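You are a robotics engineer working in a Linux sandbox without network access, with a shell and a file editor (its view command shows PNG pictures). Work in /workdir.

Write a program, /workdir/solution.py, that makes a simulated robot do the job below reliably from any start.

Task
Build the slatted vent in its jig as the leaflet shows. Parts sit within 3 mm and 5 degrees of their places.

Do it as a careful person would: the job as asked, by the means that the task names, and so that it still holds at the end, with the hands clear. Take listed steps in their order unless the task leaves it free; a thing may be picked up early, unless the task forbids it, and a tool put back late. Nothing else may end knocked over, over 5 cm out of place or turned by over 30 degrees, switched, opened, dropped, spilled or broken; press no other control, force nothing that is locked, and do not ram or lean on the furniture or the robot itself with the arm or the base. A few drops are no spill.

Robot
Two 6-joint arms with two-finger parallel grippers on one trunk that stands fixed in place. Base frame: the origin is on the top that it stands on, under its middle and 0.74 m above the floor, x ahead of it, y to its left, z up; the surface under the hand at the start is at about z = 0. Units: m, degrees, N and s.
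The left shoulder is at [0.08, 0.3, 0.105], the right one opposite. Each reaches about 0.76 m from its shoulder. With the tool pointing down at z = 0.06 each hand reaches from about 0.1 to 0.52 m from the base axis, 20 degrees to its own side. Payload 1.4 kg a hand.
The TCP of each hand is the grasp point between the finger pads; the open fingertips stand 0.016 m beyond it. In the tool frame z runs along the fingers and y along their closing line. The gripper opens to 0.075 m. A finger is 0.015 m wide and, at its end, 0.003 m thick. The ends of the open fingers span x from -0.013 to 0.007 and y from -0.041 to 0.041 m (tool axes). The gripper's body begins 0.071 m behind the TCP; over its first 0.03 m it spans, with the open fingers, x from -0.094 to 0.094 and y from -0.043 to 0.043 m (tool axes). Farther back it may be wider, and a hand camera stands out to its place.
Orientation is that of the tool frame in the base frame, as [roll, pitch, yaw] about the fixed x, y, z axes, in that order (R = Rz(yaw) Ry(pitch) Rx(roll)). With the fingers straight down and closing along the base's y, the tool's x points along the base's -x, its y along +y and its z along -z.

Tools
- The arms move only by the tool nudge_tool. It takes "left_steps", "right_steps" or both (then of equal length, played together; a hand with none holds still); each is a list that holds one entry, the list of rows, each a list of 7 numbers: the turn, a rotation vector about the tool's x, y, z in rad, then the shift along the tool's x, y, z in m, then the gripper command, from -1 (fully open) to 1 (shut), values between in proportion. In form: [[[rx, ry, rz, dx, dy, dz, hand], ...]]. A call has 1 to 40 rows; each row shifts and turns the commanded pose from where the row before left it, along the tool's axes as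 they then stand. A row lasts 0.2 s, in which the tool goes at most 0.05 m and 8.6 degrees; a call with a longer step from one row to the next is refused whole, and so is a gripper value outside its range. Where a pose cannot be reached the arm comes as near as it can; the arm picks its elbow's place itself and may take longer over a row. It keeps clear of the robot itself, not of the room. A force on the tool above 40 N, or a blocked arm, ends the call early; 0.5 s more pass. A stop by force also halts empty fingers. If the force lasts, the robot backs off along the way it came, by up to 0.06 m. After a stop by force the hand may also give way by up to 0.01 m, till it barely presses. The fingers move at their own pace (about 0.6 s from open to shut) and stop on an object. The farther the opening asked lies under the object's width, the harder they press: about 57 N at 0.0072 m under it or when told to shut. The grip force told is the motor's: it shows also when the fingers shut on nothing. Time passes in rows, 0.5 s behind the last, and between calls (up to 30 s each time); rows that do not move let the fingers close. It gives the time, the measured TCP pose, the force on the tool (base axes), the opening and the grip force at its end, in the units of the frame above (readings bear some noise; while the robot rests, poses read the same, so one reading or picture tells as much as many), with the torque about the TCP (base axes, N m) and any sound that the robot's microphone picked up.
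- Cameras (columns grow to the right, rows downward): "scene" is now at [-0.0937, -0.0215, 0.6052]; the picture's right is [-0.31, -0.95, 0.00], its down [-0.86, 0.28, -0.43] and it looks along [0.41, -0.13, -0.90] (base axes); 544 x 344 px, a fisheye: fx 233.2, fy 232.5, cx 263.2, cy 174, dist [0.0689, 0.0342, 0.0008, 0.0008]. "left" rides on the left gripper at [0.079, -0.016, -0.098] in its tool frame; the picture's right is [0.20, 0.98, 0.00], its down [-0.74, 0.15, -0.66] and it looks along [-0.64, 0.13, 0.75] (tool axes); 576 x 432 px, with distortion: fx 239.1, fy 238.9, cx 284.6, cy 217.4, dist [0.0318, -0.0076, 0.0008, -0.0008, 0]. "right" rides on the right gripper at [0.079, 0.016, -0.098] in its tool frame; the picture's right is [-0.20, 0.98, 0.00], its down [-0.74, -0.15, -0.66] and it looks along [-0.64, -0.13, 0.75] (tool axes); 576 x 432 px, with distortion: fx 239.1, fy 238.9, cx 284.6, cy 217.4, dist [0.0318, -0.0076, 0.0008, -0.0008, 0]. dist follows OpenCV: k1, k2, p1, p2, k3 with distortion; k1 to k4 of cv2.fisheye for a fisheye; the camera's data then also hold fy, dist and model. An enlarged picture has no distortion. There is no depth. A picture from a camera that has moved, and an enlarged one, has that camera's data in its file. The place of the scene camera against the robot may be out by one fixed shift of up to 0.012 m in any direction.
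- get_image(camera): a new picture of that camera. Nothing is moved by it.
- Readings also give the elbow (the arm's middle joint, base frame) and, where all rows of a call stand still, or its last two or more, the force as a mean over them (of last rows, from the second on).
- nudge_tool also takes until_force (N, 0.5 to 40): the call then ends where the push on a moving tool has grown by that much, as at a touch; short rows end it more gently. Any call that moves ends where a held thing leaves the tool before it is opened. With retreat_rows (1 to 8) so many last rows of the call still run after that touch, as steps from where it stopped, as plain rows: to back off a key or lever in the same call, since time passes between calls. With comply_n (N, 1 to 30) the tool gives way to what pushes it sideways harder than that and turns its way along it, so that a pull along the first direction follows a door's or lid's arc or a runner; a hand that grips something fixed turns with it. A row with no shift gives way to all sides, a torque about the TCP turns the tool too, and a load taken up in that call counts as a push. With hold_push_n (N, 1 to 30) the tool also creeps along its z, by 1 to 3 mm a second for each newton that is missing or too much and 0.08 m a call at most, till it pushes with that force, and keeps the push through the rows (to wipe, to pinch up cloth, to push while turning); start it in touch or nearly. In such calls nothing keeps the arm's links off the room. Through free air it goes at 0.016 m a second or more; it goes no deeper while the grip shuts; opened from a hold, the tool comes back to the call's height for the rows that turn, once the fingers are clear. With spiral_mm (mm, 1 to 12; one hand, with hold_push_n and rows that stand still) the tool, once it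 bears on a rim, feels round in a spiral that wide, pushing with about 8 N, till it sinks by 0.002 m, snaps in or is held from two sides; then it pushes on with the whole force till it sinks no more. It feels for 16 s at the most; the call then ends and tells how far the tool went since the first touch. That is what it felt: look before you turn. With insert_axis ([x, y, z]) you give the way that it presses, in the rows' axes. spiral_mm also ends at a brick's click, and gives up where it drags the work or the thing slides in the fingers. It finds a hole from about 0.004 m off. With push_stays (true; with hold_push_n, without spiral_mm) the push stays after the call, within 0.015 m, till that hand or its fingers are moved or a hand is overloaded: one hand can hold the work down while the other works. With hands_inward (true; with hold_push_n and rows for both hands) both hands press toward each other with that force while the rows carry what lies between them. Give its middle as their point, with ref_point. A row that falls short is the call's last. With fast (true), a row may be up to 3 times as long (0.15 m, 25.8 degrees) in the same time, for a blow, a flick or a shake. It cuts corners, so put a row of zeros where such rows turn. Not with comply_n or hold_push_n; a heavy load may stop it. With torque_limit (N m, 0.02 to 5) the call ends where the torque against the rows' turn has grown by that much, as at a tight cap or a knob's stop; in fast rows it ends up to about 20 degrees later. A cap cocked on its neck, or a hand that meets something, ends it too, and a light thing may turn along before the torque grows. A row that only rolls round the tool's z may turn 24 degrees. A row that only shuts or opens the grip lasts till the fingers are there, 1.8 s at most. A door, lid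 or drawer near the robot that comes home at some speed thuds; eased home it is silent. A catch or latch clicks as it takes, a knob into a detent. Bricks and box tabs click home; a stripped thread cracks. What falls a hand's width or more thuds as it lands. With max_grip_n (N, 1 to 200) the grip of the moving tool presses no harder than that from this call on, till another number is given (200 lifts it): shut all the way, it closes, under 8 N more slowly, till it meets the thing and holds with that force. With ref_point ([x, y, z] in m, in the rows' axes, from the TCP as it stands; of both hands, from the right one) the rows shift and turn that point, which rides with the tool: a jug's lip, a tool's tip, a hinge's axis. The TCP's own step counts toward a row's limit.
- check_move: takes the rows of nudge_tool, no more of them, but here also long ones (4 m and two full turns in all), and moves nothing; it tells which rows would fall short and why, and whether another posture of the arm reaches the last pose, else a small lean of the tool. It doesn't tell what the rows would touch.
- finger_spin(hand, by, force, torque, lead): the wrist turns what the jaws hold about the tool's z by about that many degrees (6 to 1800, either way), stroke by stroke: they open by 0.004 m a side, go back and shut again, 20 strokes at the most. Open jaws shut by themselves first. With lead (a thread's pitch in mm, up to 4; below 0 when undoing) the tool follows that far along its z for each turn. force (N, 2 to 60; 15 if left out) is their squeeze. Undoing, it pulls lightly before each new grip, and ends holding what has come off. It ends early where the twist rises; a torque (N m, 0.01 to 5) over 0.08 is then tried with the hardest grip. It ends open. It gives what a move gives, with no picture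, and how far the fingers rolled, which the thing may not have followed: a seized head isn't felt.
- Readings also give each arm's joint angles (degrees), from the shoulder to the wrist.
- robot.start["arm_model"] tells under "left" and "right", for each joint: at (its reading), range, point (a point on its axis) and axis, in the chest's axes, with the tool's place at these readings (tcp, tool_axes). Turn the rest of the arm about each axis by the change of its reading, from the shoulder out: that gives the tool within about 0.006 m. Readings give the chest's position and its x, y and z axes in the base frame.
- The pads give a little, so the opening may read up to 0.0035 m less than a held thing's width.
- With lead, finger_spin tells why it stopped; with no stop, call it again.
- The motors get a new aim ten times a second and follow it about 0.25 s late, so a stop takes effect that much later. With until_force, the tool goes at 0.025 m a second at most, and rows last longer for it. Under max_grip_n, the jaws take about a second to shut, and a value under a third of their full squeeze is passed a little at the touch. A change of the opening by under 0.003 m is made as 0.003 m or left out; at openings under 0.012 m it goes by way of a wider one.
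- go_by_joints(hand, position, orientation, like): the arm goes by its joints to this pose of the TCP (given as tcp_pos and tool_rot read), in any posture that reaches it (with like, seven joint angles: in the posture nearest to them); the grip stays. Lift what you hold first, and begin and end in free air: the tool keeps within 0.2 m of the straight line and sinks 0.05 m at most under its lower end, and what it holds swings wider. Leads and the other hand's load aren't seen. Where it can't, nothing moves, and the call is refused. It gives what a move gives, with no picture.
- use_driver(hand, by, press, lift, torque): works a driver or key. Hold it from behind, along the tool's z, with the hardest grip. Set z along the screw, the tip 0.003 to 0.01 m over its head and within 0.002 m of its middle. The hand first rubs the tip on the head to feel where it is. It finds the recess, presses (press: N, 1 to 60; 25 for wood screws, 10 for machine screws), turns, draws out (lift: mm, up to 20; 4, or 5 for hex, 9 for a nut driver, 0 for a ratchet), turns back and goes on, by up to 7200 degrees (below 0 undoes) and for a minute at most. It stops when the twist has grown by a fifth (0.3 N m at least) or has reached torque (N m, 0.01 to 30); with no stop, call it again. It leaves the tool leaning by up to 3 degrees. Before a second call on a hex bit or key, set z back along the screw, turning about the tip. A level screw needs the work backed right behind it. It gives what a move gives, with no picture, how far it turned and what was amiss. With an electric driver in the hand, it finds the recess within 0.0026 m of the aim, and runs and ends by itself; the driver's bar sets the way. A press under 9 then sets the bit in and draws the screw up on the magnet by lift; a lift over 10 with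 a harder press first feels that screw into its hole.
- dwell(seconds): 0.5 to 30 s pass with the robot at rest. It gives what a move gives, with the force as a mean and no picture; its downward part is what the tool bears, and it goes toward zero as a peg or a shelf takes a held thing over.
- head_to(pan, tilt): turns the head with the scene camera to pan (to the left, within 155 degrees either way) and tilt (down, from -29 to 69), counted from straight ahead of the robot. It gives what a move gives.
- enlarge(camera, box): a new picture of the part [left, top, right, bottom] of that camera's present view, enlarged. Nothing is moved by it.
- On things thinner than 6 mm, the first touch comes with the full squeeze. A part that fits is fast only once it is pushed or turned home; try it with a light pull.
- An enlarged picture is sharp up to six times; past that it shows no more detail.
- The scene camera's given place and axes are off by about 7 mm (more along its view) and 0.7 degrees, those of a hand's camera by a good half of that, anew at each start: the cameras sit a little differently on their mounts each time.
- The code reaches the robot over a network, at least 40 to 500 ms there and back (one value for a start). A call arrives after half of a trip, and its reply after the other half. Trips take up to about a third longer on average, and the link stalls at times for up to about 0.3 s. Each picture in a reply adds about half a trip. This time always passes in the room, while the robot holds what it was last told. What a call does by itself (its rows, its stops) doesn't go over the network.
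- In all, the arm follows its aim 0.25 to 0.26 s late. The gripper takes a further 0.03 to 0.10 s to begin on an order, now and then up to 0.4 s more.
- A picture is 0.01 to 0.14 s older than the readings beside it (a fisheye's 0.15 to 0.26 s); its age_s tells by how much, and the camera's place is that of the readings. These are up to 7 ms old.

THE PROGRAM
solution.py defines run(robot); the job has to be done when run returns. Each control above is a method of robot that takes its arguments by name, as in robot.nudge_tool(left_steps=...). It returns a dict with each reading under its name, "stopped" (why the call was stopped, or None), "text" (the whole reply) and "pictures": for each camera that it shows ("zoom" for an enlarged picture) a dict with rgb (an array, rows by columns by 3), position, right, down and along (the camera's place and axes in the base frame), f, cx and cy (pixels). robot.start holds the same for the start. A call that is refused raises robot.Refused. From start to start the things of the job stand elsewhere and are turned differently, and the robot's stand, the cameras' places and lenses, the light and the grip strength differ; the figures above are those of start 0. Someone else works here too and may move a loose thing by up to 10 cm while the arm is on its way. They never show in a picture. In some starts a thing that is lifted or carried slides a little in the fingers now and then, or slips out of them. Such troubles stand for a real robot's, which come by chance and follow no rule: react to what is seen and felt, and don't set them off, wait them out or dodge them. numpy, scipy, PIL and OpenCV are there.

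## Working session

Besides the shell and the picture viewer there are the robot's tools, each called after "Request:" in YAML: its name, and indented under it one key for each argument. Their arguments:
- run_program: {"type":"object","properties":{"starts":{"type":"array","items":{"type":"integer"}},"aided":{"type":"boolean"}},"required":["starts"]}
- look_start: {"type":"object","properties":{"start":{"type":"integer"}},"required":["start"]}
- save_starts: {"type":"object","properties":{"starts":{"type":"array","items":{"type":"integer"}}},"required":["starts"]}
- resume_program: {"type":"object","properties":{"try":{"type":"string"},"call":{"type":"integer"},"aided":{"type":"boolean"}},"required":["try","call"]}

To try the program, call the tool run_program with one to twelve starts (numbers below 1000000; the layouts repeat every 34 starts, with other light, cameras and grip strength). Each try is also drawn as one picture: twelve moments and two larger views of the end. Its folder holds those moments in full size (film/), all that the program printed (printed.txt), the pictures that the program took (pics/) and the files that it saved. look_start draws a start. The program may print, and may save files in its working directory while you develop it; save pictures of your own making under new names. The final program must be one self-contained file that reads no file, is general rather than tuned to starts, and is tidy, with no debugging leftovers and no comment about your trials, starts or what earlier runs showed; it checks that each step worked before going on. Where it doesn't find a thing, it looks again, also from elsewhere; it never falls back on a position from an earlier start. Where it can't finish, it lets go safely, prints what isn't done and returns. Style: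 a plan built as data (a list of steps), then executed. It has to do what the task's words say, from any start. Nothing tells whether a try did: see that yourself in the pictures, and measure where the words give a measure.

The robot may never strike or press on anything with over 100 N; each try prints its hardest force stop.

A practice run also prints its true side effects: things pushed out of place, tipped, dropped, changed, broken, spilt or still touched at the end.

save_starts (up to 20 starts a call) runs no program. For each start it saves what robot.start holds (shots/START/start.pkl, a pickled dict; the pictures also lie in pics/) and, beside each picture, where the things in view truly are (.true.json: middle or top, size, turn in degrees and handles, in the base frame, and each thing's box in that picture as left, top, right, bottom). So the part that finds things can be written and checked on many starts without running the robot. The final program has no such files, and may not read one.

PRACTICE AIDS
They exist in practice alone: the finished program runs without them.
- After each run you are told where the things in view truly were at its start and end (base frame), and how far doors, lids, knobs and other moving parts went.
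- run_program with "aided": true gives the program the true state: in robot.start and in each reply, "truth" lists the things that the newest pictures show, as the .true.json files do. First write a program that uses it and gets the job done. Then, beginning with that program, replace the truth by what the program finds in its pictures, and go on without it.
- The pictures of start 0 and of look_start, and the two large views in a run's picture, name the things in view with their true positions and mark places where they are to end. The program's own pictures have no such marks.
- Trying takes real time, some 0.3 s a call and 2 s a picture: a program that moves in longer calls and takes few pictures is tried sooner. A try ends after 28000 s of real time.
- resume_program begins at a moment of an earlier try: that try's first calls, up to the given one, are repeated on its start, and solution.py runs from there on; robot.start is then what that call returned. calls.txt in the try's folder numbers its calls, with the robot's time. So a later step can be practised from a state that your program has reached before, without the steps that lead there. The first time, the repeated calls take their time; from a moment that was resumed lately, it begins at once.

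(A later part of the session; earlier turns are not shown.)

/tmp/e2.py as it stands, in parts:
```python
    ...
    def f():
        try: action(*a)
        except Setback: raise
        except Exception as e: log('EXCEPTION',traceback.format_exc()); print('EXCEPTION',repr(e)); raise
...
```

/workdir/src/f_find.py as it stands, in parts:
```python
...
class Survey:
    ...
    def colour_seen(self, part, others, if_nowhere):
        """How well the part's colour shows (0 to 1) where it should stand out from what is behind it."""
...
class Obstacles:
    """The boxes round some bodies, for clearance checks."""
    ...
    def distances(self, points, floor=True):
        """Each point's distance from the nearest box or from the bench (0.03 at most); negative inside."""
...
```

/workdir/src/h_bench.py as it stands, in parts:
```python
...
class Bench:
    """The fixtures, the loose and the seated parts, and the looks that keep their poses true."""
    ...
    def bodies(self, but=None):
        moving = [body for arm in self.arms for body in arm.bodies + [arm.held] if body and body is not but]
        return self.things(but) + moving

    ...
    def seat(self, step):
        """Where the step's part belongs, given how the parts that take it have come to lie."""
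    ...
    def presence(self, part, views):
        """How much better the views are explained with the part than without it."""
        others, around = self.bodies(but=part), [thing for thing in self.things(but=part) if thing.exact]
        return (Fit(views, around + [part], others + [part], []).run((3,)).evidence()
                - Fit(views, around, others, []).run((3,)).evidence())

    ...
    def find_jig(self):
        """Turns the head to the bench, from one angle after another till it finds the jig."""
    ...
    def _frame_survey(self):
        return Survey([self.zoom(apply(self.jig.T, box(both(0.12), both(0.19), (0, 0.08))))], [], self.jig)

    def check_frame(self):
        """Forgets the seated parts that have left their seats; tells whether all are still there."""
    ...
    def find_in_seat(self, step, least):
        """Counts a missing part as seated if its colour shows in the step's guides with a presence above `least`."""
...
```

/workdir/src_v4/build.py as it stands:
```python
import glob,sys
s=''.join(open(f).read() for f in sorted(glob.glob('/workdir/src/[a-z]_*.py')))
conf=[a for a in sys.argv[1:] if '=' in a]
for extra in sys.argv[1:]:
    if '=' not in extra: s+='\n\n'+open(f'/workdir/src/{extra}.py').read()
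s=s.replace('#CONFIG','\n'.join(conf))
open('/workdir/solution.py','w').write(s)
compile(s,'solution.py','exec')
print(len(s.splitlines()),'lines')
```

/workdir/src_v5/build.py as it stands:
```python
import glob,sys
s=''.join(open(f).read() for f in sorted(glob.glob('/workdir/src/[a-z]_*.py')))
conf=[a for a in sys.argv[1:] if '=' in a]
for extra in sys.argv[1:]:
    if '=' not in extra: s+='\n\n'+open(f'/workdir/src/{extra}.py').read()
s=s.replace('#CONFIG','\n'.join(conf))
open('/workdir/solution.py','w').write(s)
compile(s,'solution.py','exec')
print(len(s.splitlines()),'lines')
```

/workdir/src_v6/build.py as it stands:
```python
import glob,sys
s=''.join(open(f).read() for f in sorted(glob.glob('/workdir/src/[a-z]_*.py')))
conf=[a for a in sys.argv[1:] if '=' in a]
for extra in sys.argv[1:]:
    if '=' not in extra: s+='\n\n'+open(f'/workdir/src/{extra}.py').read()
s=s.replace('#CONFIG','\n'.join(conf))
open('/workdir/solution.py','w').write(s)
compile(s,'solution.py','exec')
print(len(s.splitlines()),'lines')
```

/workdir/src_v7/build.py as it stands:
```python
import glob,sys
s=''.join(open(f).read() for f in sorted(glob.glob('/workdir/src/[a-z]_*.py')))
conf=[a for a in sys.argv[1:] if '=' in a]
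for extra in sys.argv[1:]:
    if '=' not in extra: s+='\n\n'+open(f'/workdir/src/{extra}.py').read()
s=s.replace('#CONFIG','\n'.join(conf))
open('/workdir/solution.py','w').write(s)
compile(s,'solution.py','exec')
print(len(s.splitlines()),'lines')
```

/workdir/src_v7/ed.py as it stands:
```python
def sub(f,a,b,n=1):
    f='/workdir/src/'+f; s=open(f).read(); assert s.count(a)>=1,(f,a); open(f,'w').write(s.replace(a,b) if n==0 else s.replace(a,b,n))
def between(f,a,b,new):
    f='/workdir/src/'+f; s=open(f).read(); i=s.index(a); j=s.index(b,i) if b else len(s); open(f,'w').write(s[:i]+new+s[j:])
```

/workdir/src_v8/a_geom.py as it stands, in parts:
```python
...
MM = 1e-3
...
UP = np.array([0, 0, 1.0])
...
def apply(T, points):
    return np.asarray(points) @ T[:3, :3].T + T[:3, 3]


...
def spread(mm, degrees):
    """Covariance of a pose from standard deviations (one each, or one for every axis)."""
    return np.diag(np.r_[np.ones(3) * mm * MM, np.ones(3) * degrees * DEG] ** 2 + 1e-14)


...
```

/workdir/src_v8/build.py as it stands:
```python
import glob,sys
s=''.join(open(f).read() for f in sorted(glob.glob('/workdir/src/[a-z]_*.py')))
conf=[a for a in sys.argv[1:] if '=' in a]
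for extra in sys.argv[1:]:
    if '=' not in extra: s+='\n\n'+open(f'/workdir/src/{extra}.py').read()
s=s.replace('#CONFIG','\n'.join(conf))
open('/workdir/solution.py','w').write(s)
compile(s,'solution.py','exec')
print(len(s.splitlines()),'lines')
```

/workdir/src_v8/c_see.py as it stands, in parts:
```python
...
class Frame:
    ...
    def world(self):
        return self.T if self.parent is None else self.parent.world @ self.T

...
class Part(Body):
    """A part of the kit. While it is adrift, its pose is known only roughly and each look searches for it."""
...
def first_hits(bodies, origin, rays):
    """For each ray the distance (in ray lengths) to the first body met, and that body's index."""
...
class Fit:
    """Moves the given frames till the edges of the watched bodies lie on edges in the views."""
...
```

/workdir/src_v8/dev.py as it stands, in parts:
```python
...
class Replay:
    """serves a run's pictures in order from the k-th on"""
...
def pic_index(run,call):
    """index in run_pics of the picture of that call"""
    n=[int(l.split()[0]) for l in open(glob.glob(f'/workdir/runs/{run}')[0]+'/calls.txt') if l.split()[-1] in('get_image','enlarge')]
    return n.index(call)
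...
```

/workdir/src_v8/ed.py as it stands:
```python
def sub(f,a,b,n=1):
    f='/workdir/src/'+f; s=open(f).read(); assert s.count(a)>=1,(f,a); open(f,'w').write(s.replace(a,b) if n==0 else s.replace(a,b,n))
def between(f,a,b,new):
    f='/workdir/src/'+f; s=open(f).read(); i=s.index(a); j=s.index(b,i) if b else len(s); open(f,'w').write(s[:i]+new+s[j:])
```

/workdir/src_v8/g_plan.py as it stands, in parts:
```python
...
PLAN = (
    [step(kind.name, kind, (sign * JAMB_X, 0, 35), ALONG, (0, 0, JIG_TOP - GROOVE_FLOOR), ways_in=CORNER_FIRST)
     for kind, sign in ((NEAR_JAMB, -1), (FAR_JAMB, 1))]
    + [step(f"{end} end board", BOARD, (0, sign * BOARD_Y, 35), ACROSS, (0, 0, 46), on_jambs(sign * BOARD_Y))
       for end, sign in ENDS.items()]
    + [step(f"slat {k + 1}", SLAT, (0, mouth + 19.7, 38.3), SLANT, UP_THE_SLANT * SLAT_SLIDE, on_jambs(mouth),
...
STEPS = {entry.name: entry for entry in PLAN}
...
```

View /workdir/runs/032_start67/film.png

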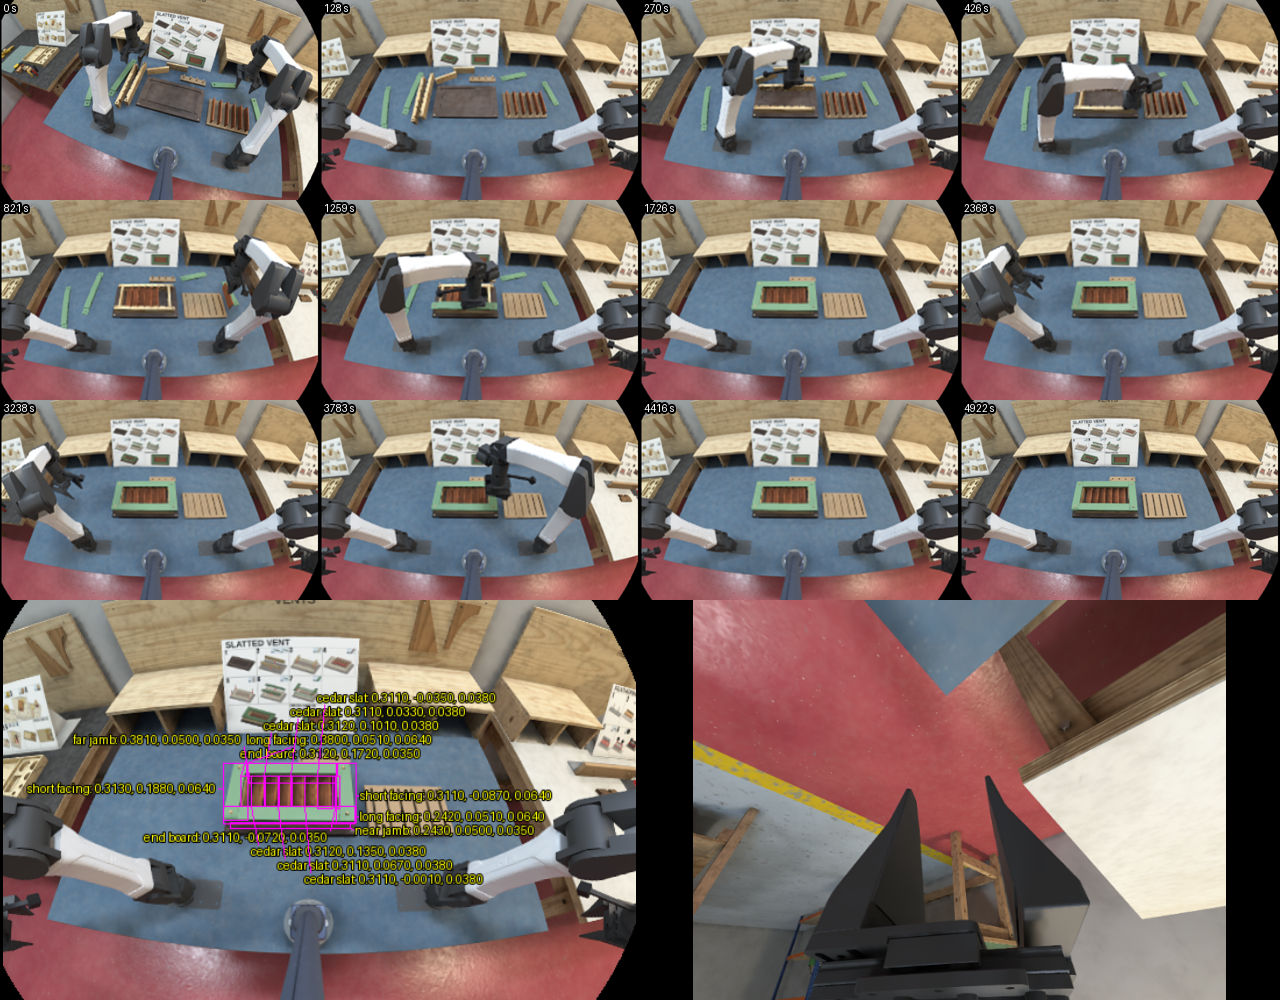

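```bash
cd /workdir; cat > /tmp/c9.py <<'EOF'
# replays the last frame check of unaided runs, with all parts put at their seats
exec(open('/workdir/src/dev.py').read())
for arg in sys.argv[1:]:
    run,_,call=arg.partition('@')
    cache=f'/tmp/fc_{run}.pkl'
    calls=[l.split() for l in open(f'runs/{run}/calls.txt')]
    call=int(call) if call else [int(c[0]) for c in calls if c[-1]=='enlarge'][-1]
    first=[int(c[0]) for c in calls if c[-1]=='enlarge'][0]
    R=Replay(run,pic_index(run,first)-1); B=Bench(R,[])
    B.find_missing=lambda *a,**k:None; B.find_jig()
    for st in PLAN:
        B.seated[st.name]=p=Part(st.kind,B.jig.T@st.home); p.cov=spread(0.7,0.3)
    R.k=pic_index(run,call)
    survey,parts=B._frame_survey(),list(B.seated.values())
    Fit(survey.views,[B.jig]+parts,B.bodies(),[B.scene]+parts).run((5,3))
    print(run,call,' '.join('%s:%.0f/%.2f'%(''.join(w[0] for w in n.split()),B.presence(p,survey.views),survey.colour_seen(p,B.bodies(but=p),1)) for n,p in B.seated.items()),flush=True)
    cv2.imwrite(f'pics/fc_{run}.png',np.clip(survey.views[0].rgb,0,255).astype(np.uint8)[:,:,::-1])
EOF
(python3 /tmp/c9.py 032_start67@797 032_start{32,33,66,69,72} 025_start2{0,1,2,3,4,5} >/tmp/a0 2>&1 & python3 /tmp/c9.py 032_start{73,74,75,76,77,78} 025_start{26,27,28,29,31} >/tmp/a1 2>&1; wait); cat /tmp/a0 /tmp/a1
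```

```text
032_start67 797 nj:5/0.98 fj:23/0.13 leb:4/0.98 reb:-3/1.00 s1:25/0.99 s2:17/0.99 s3:16/1.00 s4:33/1.00 s5:26/0.99 s6:21/1.00 nld:6/1.00 fld:9/1.00 nrd:6/1.00 frd:7/1.00 nlf:135/1.00 flf:57/1.00 lsf:78/1.00 rsf:64/1.00
032_start32 705 nj:7/0.96 fj:44/0.80 leb:3/0.99 reb:-1/0.99 s1:27/0.99 s2:27/0.98 s3:18/0.98 s4:36/0.99 s5:32/0.98 s6:26/0.98 nld:6/1.00 fld:8/1.00 nrd:8/1.00 frd:7/1.00 nlf:130/1.00 flf:64/1.00 lsf:79/1.00 rsf:64/1.00
032_start33 708 nj:4/0.98 fj:41/0.73 leb:4/0.80 reb:5/0.97 s1:26/1.00 s2:41/1.00 s3:34/1.00 s4:45/1.00 s5:33/1.00 s6:24/1.00 nld:7/1.00 fld:8/1.00 nrd:7/1.00 frd:7/1.00 nlf:139/1.00 flf:63/1.00 lsf:76/1.00 rsf:56/1.00
032_start66 816 nj:7/0.97 fj:34/0.48 leb:5/0.93 reb:8/0.93 s1:24/0.99 s2:33/0.99 s3:36/0.98 s4:42/0.97 s5:32/0.98 s6:23/0.98 nld:7/1.00 fld:7/1.00 nrd:6/1.00 frd:8/1.00 nlf:131/1.00 flf:63/1.00 lsf:70/1.00 rsf:66/1.00
032_start69 811 nj:8/0.99 fj:37/0.62 leb:4/0.97 reb:6/0.84 s1:47/0.97 s2:41/0.98 s3:43/0.96 s4:33/0.98 s5:32/0.99 s6:26/0.99 nld:5/1.00 fld:8/1.00 nrd:6/1.00 frd:7/1.00 nlf:135/1.00 flf:73/1.00 lsf:80/1.00 rsf:77/1.00
032_start72 791 nj:3/0.98 fj:30/0.55 leb:5/0.97 reb:9/0.69 s1:42/1.00 s2:33/1.00 s3:33/1.00 s4:33/1.00 s5:34/1.00 s6:9/1.00 nld:7/1.00 fld:8/1.00 nrd:6/1.00 frd:7/1.00 nlf:128/1.00 flf:62/0.99 lsf:57/1.00 rsf:82/1.00
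025_start20 718 nj:6/0.93 fj:32/0.77 leb:4/0.91 reb:12/0.70 s1:40/0.98 s2:30/0.99 s3:32/0.99 s4:32/0.96 s5:35/1.00 s6:16/0.99 nld:6/1.00 fld:9/1.00 nrd:8/1.00 frd:8/1.00 nlf:119/1.00 flf:63/1.00 lsf:58/1.00 rsf:83/1.00
025_start21 672 nj:5/0.92 fj:41/0.63 leb:6/0.85 reb:6/0.83 s1:47/0.99 s2:41/0.99 s3:36/0.99 s4:32/0.99 s5:31/0.99 s6:24/0.99 nld:6/1.00 fld:9/1.00 nrd:7/1.00 frd:8/1.00 nlf:133/1.00 flf:70/1.00 lsf:67/1.00 rsf:73/1.00
025_start22 717 nj:7/0.95 fj:43/0.74 leb:2/0.99 reb:-1/0.97 s1:28/0.99 s2:30/1.00 s3:19/0.98 s4:35/0.99 s5:30/0.98 s6:27/0.99 nld:7/1.00 fld:9/1.00 nrd:6/1.00 frd:7/1.00 nlf:138/1.00 flf:63/1.00 lsf:75/1.00 rsf:58/1.00
025_start23 697 nj:4/1.00 fj:41/0.81 leb:1/0.97 reb:6/0.72 s1:42/1.00 s2:35/1.00 s3:35/1.00 s4:36/1.00 s5:36/1.00 s6:33/1.00 nld:7/1.00 fld:7/1.00 nrd:7/1.00 frd:8/1.00 nlf:135/1.00 flf:78/1.00 lsf:73/1.00 rsf:84/1.00
025_start24 765 nj:8/0.93 fj:42/0.65 leb:5/0.98 reb:-1/0.79 s1:49/0.99 s2:42/0.99 s3:41/0.98 s4:35/0.99 s5:35/0.98 s6:28/0.98 nld:7/1.00 fld:9/1.00 nrd:5/1.00 frd:7/1.00 nlf:136/1.00 flf:84/1.00 lsf:81/1.00 rsf:83/1.00
025_start25 891 nj:6/0.99 fj:40/0.63 leb:5/0.99 reb:2/0.74 s1:47/0.99 s2:39/0.99 s3:43/0.99 s4:33/0.98 s5:33/0.98 s6:25/0.97 nld:6/1.00 fld:9/1.00 nrd:7/1.00 frd:8/1.00 nlf:133/1.00 flf:76/1.00 lsf:74/1.00 rsf:75/1.00
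032_start73 767 nj:6/0.92 fj:30/1.00 leb:4/0.92 reb:8/0.80 s1:49/0.99 s2:35/0.99 s3:38/0.98 s4:31/0.99 s5:32/1.00 s6:28/0.99 nld:7/1.00 fld:9/1.00 nrd:7/1.00 frd:8/1.00 nlf:137/1.00 flf:63/1.00 lsf:82/1.00 rsf:75/1.00
032_start74 767 nj:4/0.99 fj:44/0.65 leb:5/1.00 reb:6/0.83 s1:40/0.99 s2:31/0.99 s3:30/0.99 s4:32/1.00 s5:32/0.99 s6:28/0.99 nld:7/1.00 fld:6/1.00 nrd:6/1.00 frd:9/1.00 nlf:137/1.00 flf:71/1.00 lsf:62/1.00 rsf:82/1.00
032_start75 839 nj:-7/0.98 fj:24/0.47 leb:1/0.66 reb:7/0.81 s1:43/0.97 s2:24/0.97 s3:31/0.98 s4:30/0.98 s5:29/0.98 s6:23/0.99 nld:6/1.00 fld:8/1.00 nrd:5/1.00 frd:8/1.00 nlf:113/1.00 flf:61/1.00 lsf:69/1.00 rsf:74/1.00
032_start76 767 nj:4/0.98 fj:15/1.00 leb:4/0.91 reb:6/0.75 s1:51/1.00 s2:41/1.00 s3:38/1.00 s4:27/1.00 s5:28/1.00 s6:24/1.00 nld:7/1.00 fld:8/1.00 nrd:6/1.00 frd:8/1.00 nlf:134/1.00 flf:60/0.98 lsf:79/1.00 rsf:75/1.00
032_start77 803 nj:7/0.99 fj:30/1.00 leb:3/0.95 reb:7/0.84 s1:45/0.95 s2:38/0.96 s3:41/0.95 s4:32/0.96 s5:32/0.97 s6:26/0.98 nld:7/1.00 fld:9/1.00 nrd:5/1.00 frd:8/1.00 nlf:128/1.00 flf:64/1.00 lsf:73/1.00 rsf:77/1.00
032_start78 729 nj:3/0.98 fj:38/0.79 leb:1/0.98 reb:9/0.73 s1:42/1.00 s2:31/1.00 s3:33/1.00 s4:34/1.00 s5:34/1.00 s6:29/1.00 nld:6/1.00 fld:8/1.00 nrd:8/1.00 frd:8/1.00 nlf:132/1.00 flf:71/1.00 lsf:67/1.00 rsf:75/1.00
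025_start26 794 nj:4/0.98 fj:29/0.47 leb:3/0.94 reb:6/0.78 s1:49/1.00 s2:38/1.00 s3:31/0.99 s4:33/1.00 s5:32/1.00 s6:25/1.00 nld:5/1.00 fld:8/1.00 nrd:4/1.00 frd:7/1.00 nlf:133/1.00 flf:70/1.00 lsf:88/1.00 rsf:61/1.00
025_start27 744 nj:5/1.00 fj:24/1.00 leb:4/0.91 reb:-2/0.36 s1:43/1.00 s2:34/0.99 s3:33/0.99 s4:35/1.00 s5:35/1.00 s6:14/0.99 nld:6/1.00 fld:8/1.00 nrd:7/1.00 frd:6/1.00 nlf:120/1.00 flf:54/0.98 lsf:57/1.00 rsf:63/1.00
025_start28 857 nj:4/0.99 fj:34/0.78 leb:-2/0.90 reb:9/0.72 s1:34/1.00 s2:30/1.00 s3:32/0.99 s4:34/1.00 s5:32/1.00 s6:27/1.00 nld:6/1.00 fld:6/1.00 nrd:6/1.00 frd:8/1.00 nlf:135/1.00 flf:65/1.00 lsf:61/1.00 rsf:73/1.00
025_start29 829 nj:6/0.97 fj:38/0.84 leb:1/0.91 reb:6/0.61 s1:45/1.00 s2:32/1.00 s3:32/0.99 s4:35/0.98 s5:35/1.00 s6:17/0.99 nld:9/1.00 fld:7/1.00 nrd:6/1.00 frd:8/1.00 nlf:120/1.00 flf:70/1.00 lsf:43/1.00 rsf:78/1.00
025_start31 739 nj:7/0.89 fj:23/0.46 leb:3/0.69 reb:7/0.86 s1:38/0.98 s2:29/0.99 s3:41/0.98 s4:31/0.99 s5:29/0.99 s6:20/0.99 nld:6/1.00 fld:9/1.00 nrd:6/1.00 frd:8/1.00 nlf:133/1.00 flf:66/1.00 lsf:80/1.00 rsf:80/1.00
```

View /workdir/pics/fc_032_start67.png

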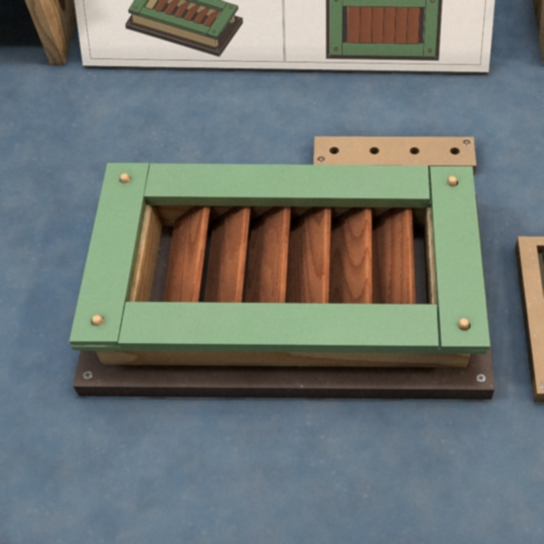

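```bash
cd /workdir; grep -l "has left its seat" runs/*/printed.txt | while read f; do echo "$f: $(grep 'has left' $f | sort | uniq -c | tr '\n' ';' | tr -s ' ')"; done | tail -30; grep -n "def first_hits" -A28 src/*.py | head -50
```

```text
runs/028_start58/printed.txt:  1 The near jamb has left its seat.;
runs/029_start38/printed.txt:  2 The near jamb has left its seat.;
runs/029_start41/printed.txt:  1 The far left dowel has left its seat.; 1 The left end board has left its seat.; 1 The near left dowel has left its seat.;
runs/029_start50/printed.txt:  1 The near jamb has left its seat.; 1 The slat 1 has left its seat.;
runs/032_start67/printed.txt:  1 The far jamb has left its seat.;
src/c_see.py:106:def first_hits(bodies, origin, rays):
src/c_see.py-107-    """For each ray the distance (in ray lengths) to the first body met, and that body's index."""
src/c_see.py-108-    nearest, which = np.full(len(rays), np.inf), np.full(len(rays), -1)
src/c_see.py-109-    for index, body in enumerate(bodies):
src/c_see.py-110-        back = inv(body.world)
src/c_see.py-111-        found = body.shape.cast(apply(back, origin), rays @ back[:3, :3].T)
src/c_see.py-112-        closer = found < nearest
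src/c_see.py-113-        nearest[closer], which[closer] = found[closer], index
src/c_see.py-114-    return nearest, which
src/c_see.py-115-
src/c_see.py-116-
src/c_see.py-117-class Edges:
src/c_see.py-118-    """The edge samples of one body that one view should show, and the edges found near them."""
src/c_see.py-119-
src/c_see.py-120-    def __init__(self, view, body, bodies, reach):
src/c_see.py-121-        self.view, self.body, self.reach = view, body, reach
src/c_see.py-122-        shape, T, C = body.shape, body.world, view.camera.world
src/c_see.py-123-        to_camera = inv(C) @ T
src/c_see.py-124-        eye = apply(inv(T), C[:3, 3])
src/c_see.py-125-        sight = unit(eye - shape.points)
src/c_see.py-126-        facing_a, facing_b = (sight * shape.side_a).sum(1), (sight * shape.side_b).sum(1)
src/c_see.py-127-        outline = (facing_a > 0) != (facing_b > 0)
src/c_see.py-128-        evenly_lit = np.minimum(shape.side_a @ T[2, :3], shape.side_b @ T[2, :3]) > 0.4
src/c_see.py-129-        crease = ~shape.is_smooth & ~evenly_lit & (facing_a > 0.1) & (facing_b > 0.1)
src/c_see.py-130-        keep = np.where(shape.is_rim, facing_a > 0.3, outline | crease)
src/c_see.py-131-        local = apply(to_camera, shape.points)
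src/c_see.py-132-        pixels = project(view.lens, local)
src/c_see.py-133-        keep &= (local[:, 2] > 0.03) & (np.abs(local[:, :2]).max(1) < 2 * local[:, 2]) & view.inside(pixels, 4)
src/c_see.py-134-        along = project(view.lens, apply(to_camera, shape.points + shape.reach)) - pixels
```

```bash
cd /workdir; for r in 028_start58 029_start38 029_start41 029_start50; do echo $r; grep -nE "SETBACK|INJECT|RECOVER|SURVEY" runs/$r/log.txt | cut -c1-110 | head -14; grep -v "^Setback: no hand" runs/$r/printed.txt | head -12; done; sed -n 100,112p runs/029_start38/calls.txt | tr '\n' ';'; grep -c . runs/029_start41/calls.txt
```

```text
028_start58
12:  23    46 SURVEY missing {} jig [307.72  -8.77] []
80:  88   208  INJECT drop 0.06 [325. 457.  98.]
83:  90   211  SETBACK injected drop
84:  90   211 RECOVER
90: 100   221   SURVEY missing {} jig [307.72  -8.77] []
101: 109   249  SETBACK the left arm was stopped (stopped in row 8 (left hand): the held thing left the tool; 
102: 109   249 RECOVER
110: 121   270   SURVEY missing {} jig [307.72  -8.77] [('far jamb', [319.0, 438.0, 9.0], [0.0, 1.0, 0.0], 'es
192: 201   451  INJECT drop 0.85 [319. 115. 130.]
195: 203   454  SETBACK injected drop
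196: 203   454 RECOVER
Setback: injected drop.
Setback: the left arm was stopped (stopped in row 8 (left hand): the held thing left the tool; the commanded pose is now the measured one).
Setback: injected drop.
The near jamb has left its seat.
FAILED left end board KeyError('near jamb')
029_start38
12:  23    45 SURVEY missing {} jig [303.88 -99.41] []
90:  99   234  INJECT drop 0.53 [315. -65. 188.]
93: 101   237  SETBACK injected drop
94: 101   237 RECOVER
100: 111   249   SURVEY missing {} jig [303.88 -99.41] [('end board', [473.0, 1.0, 6.0], [0.0, 1.0, 0.0], 'est
541: 592  1138  SETBACK the left end board does not go in
542: 592  1138 RECOVER
649: 725  1324   SURVEY missing {} jig [303.88 -99.41] [('near jamb', [228.0, -100.0, 27.0], [0.0, 1.0, -0.0],
684: 757  1410  SETBACK the fingers did not close on the near jamb
685: 757  1410 RECOVER
697: 774  1448   SURVEY missing {} jig [303.88 -99.41] [('near jamb', [327.0, -10.0, 57.0], [0.21, 0.94, -0.28
885: 981  1811  SETBACK the left end board does not go in
886: 981  1811 RECOVER
908:1009  1852   SURVEY missing {} jig [303.88 -99.41] []
Setback: injected drop.
The near jamb has left its seat.
Setback: the left end board does not go in.
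The near jamb has left its seat.
Setback: the fingers did not close on the near jamb.
Setback: the left end board does not go in.
Setback: the left end board does not go in.
Setback: the left end board does not go in.
Setback: the left end board does not go in.
Setback: the left end board does not go in.
Setback: the far left dowel is not in its seat.
Setback: the fingers did not close on the dowel.
029_start41
12:  23    50 SURVEY missing {} jig [316.     0.74] []
74:  79   210  INJECT drop 0.04 [317. 254. 103.]
77:  81   213  SETBACK injected drop
78:  81   213 RECOVER
84:  91   224   SURVEY missing {} jig [316.     0.74] []
726: 738  1490  INJECT drop 0.96 [330. 123. 103.]
729: 740  1494  SETBACK injected drop
730: 740  1494 RECOVER
735: 751  1512   SURVEY missing {'end board': 1, 'dowel': 2} jig [316.     0.74] [('short facing', [325.0, 123
738: 756  1536   SURVEY missing {'end board': 1, 'dowel': 2} jig [316.     0.74] [('short facing', [322.0, 122
741: 760  1543   SURVEY missing {'end board': 1, 'dowel': 2} jig [316.     0.74] [('short facing', [323.0, 122
744: 764  1551   SURVEY missing {'end board': 1, 'dowel': 2} jig [316.     0.74] [('short facing', [323.0, 121
747: 768  1559   SURVEY missing {'end board': 1, 'dowel': 2} jig [316.     0.74] [('short facing', [323.0, 121
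752: 774  1577   SURVEY missing {'end board': 1, 'dowel': 2} jig [316.     0.74] [('short facing', [323.0, 121
Setback: injected drop.
Setback: injected drop.
The left end board has left its seat.
The near left dowel has left its seat.
The far left dowel has left its seat.
EXCEPTION KeyError('near left dowel')
Setback: 'near left dowel'.
Setback: a part has been moved.
Setback: the dowel is not where it was.
Setback: the short facing is not where it was.
The vent is built.
029_start50
12:  23    50 SURVEY missing {} jig [298.92  54.61] []
39:  46   146  INJECT drop 0.28 [307. 218.  90.]
42:  48   149  SETBACK injected drop
43:  48   149 RECOVER
49:  58   160   SURVEY missing {} jig [298.92  54.61] [('far jamb', [335.0, 263.0, 9.0], [0.0, 1.0, 0.0], 'est
106: 109   288  SETBACK the far jamb is the other way round
107: 109   288 RECOVER
141: 153   368   SURVEY missing {} jig [298.92  54.61] []
361: 366   825  SETBACK the slat 1 does not go in
362: 366   825 RECOVER
382: 391   866   SURVEY missing {} jig [298.92  54.61] []
469: 479  1041  SETBACK the slat 1 does not go in
470: 479  1041 RECOVER
491: 504  1082   SURVEY missing {} jig [298.92  54.61] []
Setback: injected drop.
Setback: the far jamb is the other way round.
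Setback: the slat 1 does not go in.
Setback: the slat 1 does not go in.
Setback: the slat 1 does not go in.
Setback: the slat 1 does not go in.
Setback: the right arm was stopped (stopped in row 13 (right hand): the force on the tool passed its limit at 40 N (the readings are from after the stop); the commanded pose is now the measured one).
Setback: the slat 2 does not go in.
The near jamb has left its seat.
The slat 1 has left its seat.
Setback: the fingers did not close on the near jamb.
Setback: the near jamb is the other way round.
100 235.8 s nudge_tool;101 237.3 s nudge_tool;102 238.6 s nudge_tool;103 239.7 s nudge_tool;104 241.2 s nudge_tool;105 248.9 s nudge_tool;106 249.1 s enlarge;107 249.8 s enlarge;108 250.8 s enlarge;109 251.1 s enlarge;110 251.4 s enlarge;111 251.7 s enlarge;112 283.3 s nudge_tool;1257
```

```bash
cd /workdir; cat > /tmp/e1.py <<'EOF'
exec(open('/workdir/src/ed.py').read())
between('h_bench.py','    def check_frame(self):','    def find_in_seat(','''    def check_frame(self):
        """Forgets the seated parts that have left their seats; tells whether all are still there.

        The last parts are checked first, as they vouch for those that they lie on and hide.
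        """
        survey, parts = self._frame_survey(), list(self.seated.values())
        Fit(survey.views, [self.jig] + parts, self.bodies(), [self.scene] + parts).run((5, 3))
        for name in reversed(STEPS):
            if name in self.seated and self._has_left(survey, self.seated[name]):
                print(f"The {name} has left its seat.")
                del self.seated[name]
        return len(self.seated) == len(parts)

    def _has_left(self, survey, part):
        above = part.world[None, :3, 3] + (part.shape.high[2] + 3 * MM) * UP
        if Obstacles(list(self.seated.values())).distances(above)[0] < 0:
            return False
        lacks_colour = survey.colour_seen(part, self.bodies(but=part), 1) < 0.15
        return self.presence(part, survey.views) < (self.CLEARLY_THERE if lacks_colour else 3 * self.CLEARLY_ABSENT)

''')
EOF
python3 /tmp/e1.py; cat > /tmp/c10.py <<'EOF'
# the frame check on real pictures: no false alarm on the finished vent, and parts that are not yet there are missed
exec(open('/workdir/src/dev.py').read())
import io,contextlib
def check(run,call,names):
    calls=[l.split() for l in open(f'runs/{run}/calls.txt')]
    call=call or [int(c[0]) for c in calls if c[-1]=='enlarge'][-1]
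    first=[int(c[0]) for c in calls if c[-1]=='enlarge'][0]
    R=Replay(run,pic_index(run,first)-1); B=Bench(R,[]); B.find_missing=lambda *a,**k:None; B.find_jig()
    for n in names:
        B.seated[n]=p=Part(STEPS[n].kind,B.jig.T@STEPS[n].home); p.cov=spread(0.3,0.15)
    covered=[n for n,p in B.seated.items() if Obstacles(list(B.seated.values())).distances(p.world[None,:3,3]+(p.shape.high[2]+3*MM)*UP)[0]<0]
    R.k=pic_index(run,call)
    with contextlib.redirect_stdout(io.StringIO()): B.check_frame()
    print(run,call,'of',len(names),'gone',[n for n in names if n not in B.seated],'covered',covered,flush=True)
N=list(STEPS)
check('032_start67',797,N); check('032_start75',0,N); check('025_start27',0,N)
check('029_start38',106,N[:1])
check('029_start38',106,N)
EOF
python3 /tmp/c10.py
cat > /tmp/c11.py <<'EOF'
# frame checks in the middle of unaided runs (after a slip): which parts pass if all 18 are claimed
exec(open('/tmp/c10.py').read().split('N=list')[0])
for run in sys.argv[1:]:
    calls=[l.split() for l in open(f'runs/{run}/calls.txt')]
    E=[int(c[0]) for c in calls if c[-1]=='enlarge']; runs=[[E[0]]]
    for e in E[1:]:
        if e==runs[-1][-1]+1: runs[-1].append(e)
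        else: runs.append([e])
    print(run,[r for r in runs if len(r)>1])
EOF
python3 /tmp/c11.py 032_start33 032_start66 032_start69 032_start72 032_start73
```

```text
032_start67 797 of 18 gone [] covered ['near jamb', 'far jamb', 'left end board', 'right end board']
032_start75 839 of 18 gone [] covered ['near jamb', 'far jamb', 'left end board', 'right end board']
025_start27 744 of 18 gone [] covered ['near jamb', 'far jamb', 'left end board', 'right end board']
029_start38 106 of 1 gone ['near jamb'] covered []
029_start38 106 of 18 gone ['right end board', 'slat 1', 'slat 4', 'slat 5', 'slat 6', 'near left dowel', 'near right dowel', 'far right dowel', 'left short facing', 'right short facing'] covered ['near jamb', 'far jamb', 'left end board', 'right end board']
032_start33 [[20, 21, 22, 23], [623, 624, 625, 626, 627, 628]]
032_start66 [[20, 21, 22, 23], [606, 607, 608, 609, 610, 611]]
032_start69 [[20, 21, 22, 23], [726, 727, 728, 729, 730, 731]]
032_start72 [[20, 21, 22, 23], [634, 635, 636, 637, 638, 639], [705, 706, 707, 708, 709]]
032_start73 [[20, 21, 22, 23], [559, 560, 561, 562, 563, 564]]
```

```bash
cd /workdir; cat > /tmp/c12.py <<'EOF'
exec(open('/workdir/src/dev.py').read())
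def check(run,call,names):
    calls=[l.split() for l in open(f'runs/{run}/calls.txt')]
    first=[int(c[0]) for c in calls if c[-1]=='enlarge'][0]
    R=Replay(run,pic_index(run,first)-1); B=Bench(R,[]); B.find_missing=lambda *a,**k:None; B.find_jig()
    for n in names:
        B.seated[n]=p=Part(STEPS[n].kind,B.jig.T@STEPS[n].home); p.cov=spread(0.3,0.15)
    R.k=pic_index(run,call)
    survey,parts=B._frame_survey(),list(B.seated.values())
    Fit(survey.views,[B.jig]+parts,B.bodies(),[B.scene]+parts).run((5,3))
    def share(p):
        inner=apply(p.world,0.7*p.shape.points[::4]); others=B.bodies(but=p); v=survey.views[0]; eye=v.camera.world[:3,3]
        d,b=first_hits(others,eye,inner-eye); al=np.array([o.shape.colour==p.shape.colour for o in others]+[False])
        return ((d>1)&~al[b]).sum(),len(inner)
    print(run,call,' '.join('%s:%.0f/%.2f(%d/%d)'%(''.join(w[0] for w in n.split()),B.presence(p,survey.views),survey.colour_seen(p,B.bodies(but=p),1),*share(p)) for n,p in B.seated.items()),flush=True)
N=list(STEPS)
check('032_start67',797,N); check('029_start38',106,N)
for run,c in (('032_start33',628),('032_start66',611),('032_start69',731),('032_start72',639),('032_start73',564)): check(run,c,N)
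EOF
python3 /tmp/c12.py
```

```text
032_start67 797 nj:6/0.98(19/161) fj:24/0.11(18/161) leb:2/0.98(41/85) reb:-2/1.00(28/85) s1:25/0.99(63/80) s2:16/0.99(63/80) s3:20/1.00(63/80) s4:39/1.00(63/80) s5:26/0.99(63/80) s6:22/1.00(63/80) nld:6/1.00(0/96) fld:8/1.00(0/96) nrd:6/1.00(0/96) frd:6/1.00(0/96) nlf:133/1.00(65/65) flf:56/1.00(65/65) lsf:74/1.00(34/53) rsf:57/1.00(33/53)
029_start38 106 nj:5/1.00(19/161) fj:-1/1.00(7/161) leb:5/0.00(29/85) reb:1/0.01(44/85) s1:-7/0.00(63/80) s2:15/0.00(56/80) s3:18/0.00(42/80) s4:7/0.00(22/80) s5:7/1.00(8/80) s6:-9/0.00(36/80) nld:-4/1.00(0/96) fld:-5/1.00(0/96) nrd:-3/1.00(0/96) frd:-5/1.00(0/96) nlf:25/0.00(65/65) flf:30/0.00(65/65) lsf:-19/0.00(32/53) rsf:-15/0.00(33/53)
032_start33 628 nj:3/0.97(19/161) fj:39/0.70(18/161) leb:7/0.74(41/85) reb:6/0.98(28/85) s1:25/1.00(63/80) s2:37/1.00(63/80) s3:27/1.00(63/80) s4:40/1.00(63/80) s5:32/1.00(63/80) s6:24/1.00(63/80) nld:5/1.00(0/96) fld:7/1.00(0/96) nrd:5/1.00(0/96) frd:5/1.00(0/96) nlf:141/1.00(65/65) flf:56/1.00(65/65) lsf:-52/0.00(33/53) rsf:-38/0.00(33/53)
032_start66 611 nj:6/1.00(25/161) fj:9/0.31(15/161) leb:7/0.90(39/85) reb:8/0.93(27/85) s1:20/1.00(62/80) s2:29/1.00(62/80) s3:38/1.00(62/80) s4:40/1.00(61/80) s5:27/1.00(61/80) s6:20/1.00(60/80) nld:2/1.00(0/96) fld:10/1.00(0/96) nrd:-1/1.00(0/96) frd:2/1.00(0/96) nlf:-108/0.00(65/65) flf:-74/0.00(65/65) lsf:-26/0.00(33/53) rsf:-28/0.00(32/53)
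032_start69 731 nj:7/0.94(25/161) fj:36/0.62(13/161) leb:3/0.96(41/85) reb:8/0.57(22/85) s1:45/0.97(63/80) s2:40/0.98(63/80) s3:43/0.97(63/80) s4:34/0.97(63/80) s5:33/0.98(63/80) s6:27/0.98(57/80) nld:6/1.00(0/96) fld:9/1.00(0/96) nrd:4/1.00(0/96) frd:7/1.00(0/96) nlf:132/1.00(65/65) flf:70/1.00(65/65) lsf:74/1.00(33/53) rsf:-36/0.00(33/53)
032_start72 639 nj:3/0.97(19/161) fj:30/0.53(12/161) leb:7/0.99(11/85) reb:15/0.69(44/85) s1:40/1.00(63/80) s2:34/1.00(63/80) s3:34/1.00(49/80) s4:35/1.00(23/80) s5:34/1.00(14/80) s6:13/1.00(36/80) nld:4/1.00(0/96) fld:6/1.00(0/96) nrd:5/1.00(0/96) frd:4/1.00(0/96) nlf:133/1.00(65/65) flf:61/0.99(65/65) lsf:-36/0.00(33/53) rsf:-54/0.00(33/53)
032_start73 564 nj:6/1.00(25/161) fj:16/1.00(10/161) leb:11/0.82(21/85) reb:9/0.84(39/85) s1:45/1.00(62/80) s2:34/1.00(62/80) s3:33/1.00(62/80) s4:28/1.00(62/80) s5:29/1.00(55/80) s6:22/1.00(54/80) nld:2/1.00(0/96) fld:9/1.00(0/96) nrd:2/1.00(0/96) frd:3/1.00(0/96) nlf:-101/0.00(65/65) flf:-75/0.00(65/65) lsf:-9/0.00(33/53) rsf:-31/0.00(32/53)
```

```bash
cd /workdir; cat > /tmp/e1.py <<'EOF'
exec(open('/workdir/src/ed.py').read())
between('h_bench.py','    def _has_left(self','    def find_in_seat(','''    def _has_left(self, survey, part):
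        others, above = self.bodies(but=part), part.world[None, :3, 3] + (part.shape.high[2] + 3 * MM) * UP
        is_covered = Obstacles(others).distances(above)[0] < 0
        return not is_covered and (self.presence(part, survey.views) < 3 * self.CLEARLY_ABSENT
                                   or survey.colour_seen(part, others, 1) < 0.15)

''')
EOF
python3 /tmp/e1.py; cat >> /tmp/c10.py <<'EOF'
for run,c in (('032_start33',628),('032_start66',611),('032_start69',731),('032_start72',639),('032_start73',564)): check(run,c,N)
EOF
python3 /tmp/c10.py | sed 's/covered.*//'
```

```text
032_start67 797 of 18 gone [] 
032_start75 839 of 18 gone [] 
025_start27 744 of 18 gone [] 
029_start38 106 of 1 gone ['near jamb'] 
029_start38 106 of 18 gone ['near jamb', 'far jamb', 'left end board', 'right end board', 'slat 1', 'slat 2', 'slat 3', 'slat 4', 'slat 5', 'slat 6', 'near long facing', 'far long facing', 'left short facing', 'right short facing'] 
032_start33 628 of 18 gone ['left short facing', 'right short facing'] 
032_start66 611 of 18 gone ['near long facing', 'far long facing', 'left short facing', 'right short facing'] 
032_start69 731 of 18 gone ['right short facing'] 
032_start72 639 of 18 gone ['left short facing', 'right short facing'] 
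032_start73 564 of 18 gone ['near long facing', 'far long facing', 'left short facing', 'right short facing'] 
```

```bash
cd /workdir; python3 src/build.py; python3 /tmp/un.py; awk 'length>120' solution.py | head -3; rm -rf src_v8; cp -r src src_v8; cp solution.py /tmp/solution_v8.py; df -h /workdir | tail -1
```

```text
2511 lines
/dev/vda        252G   55G   27G  67% /
```

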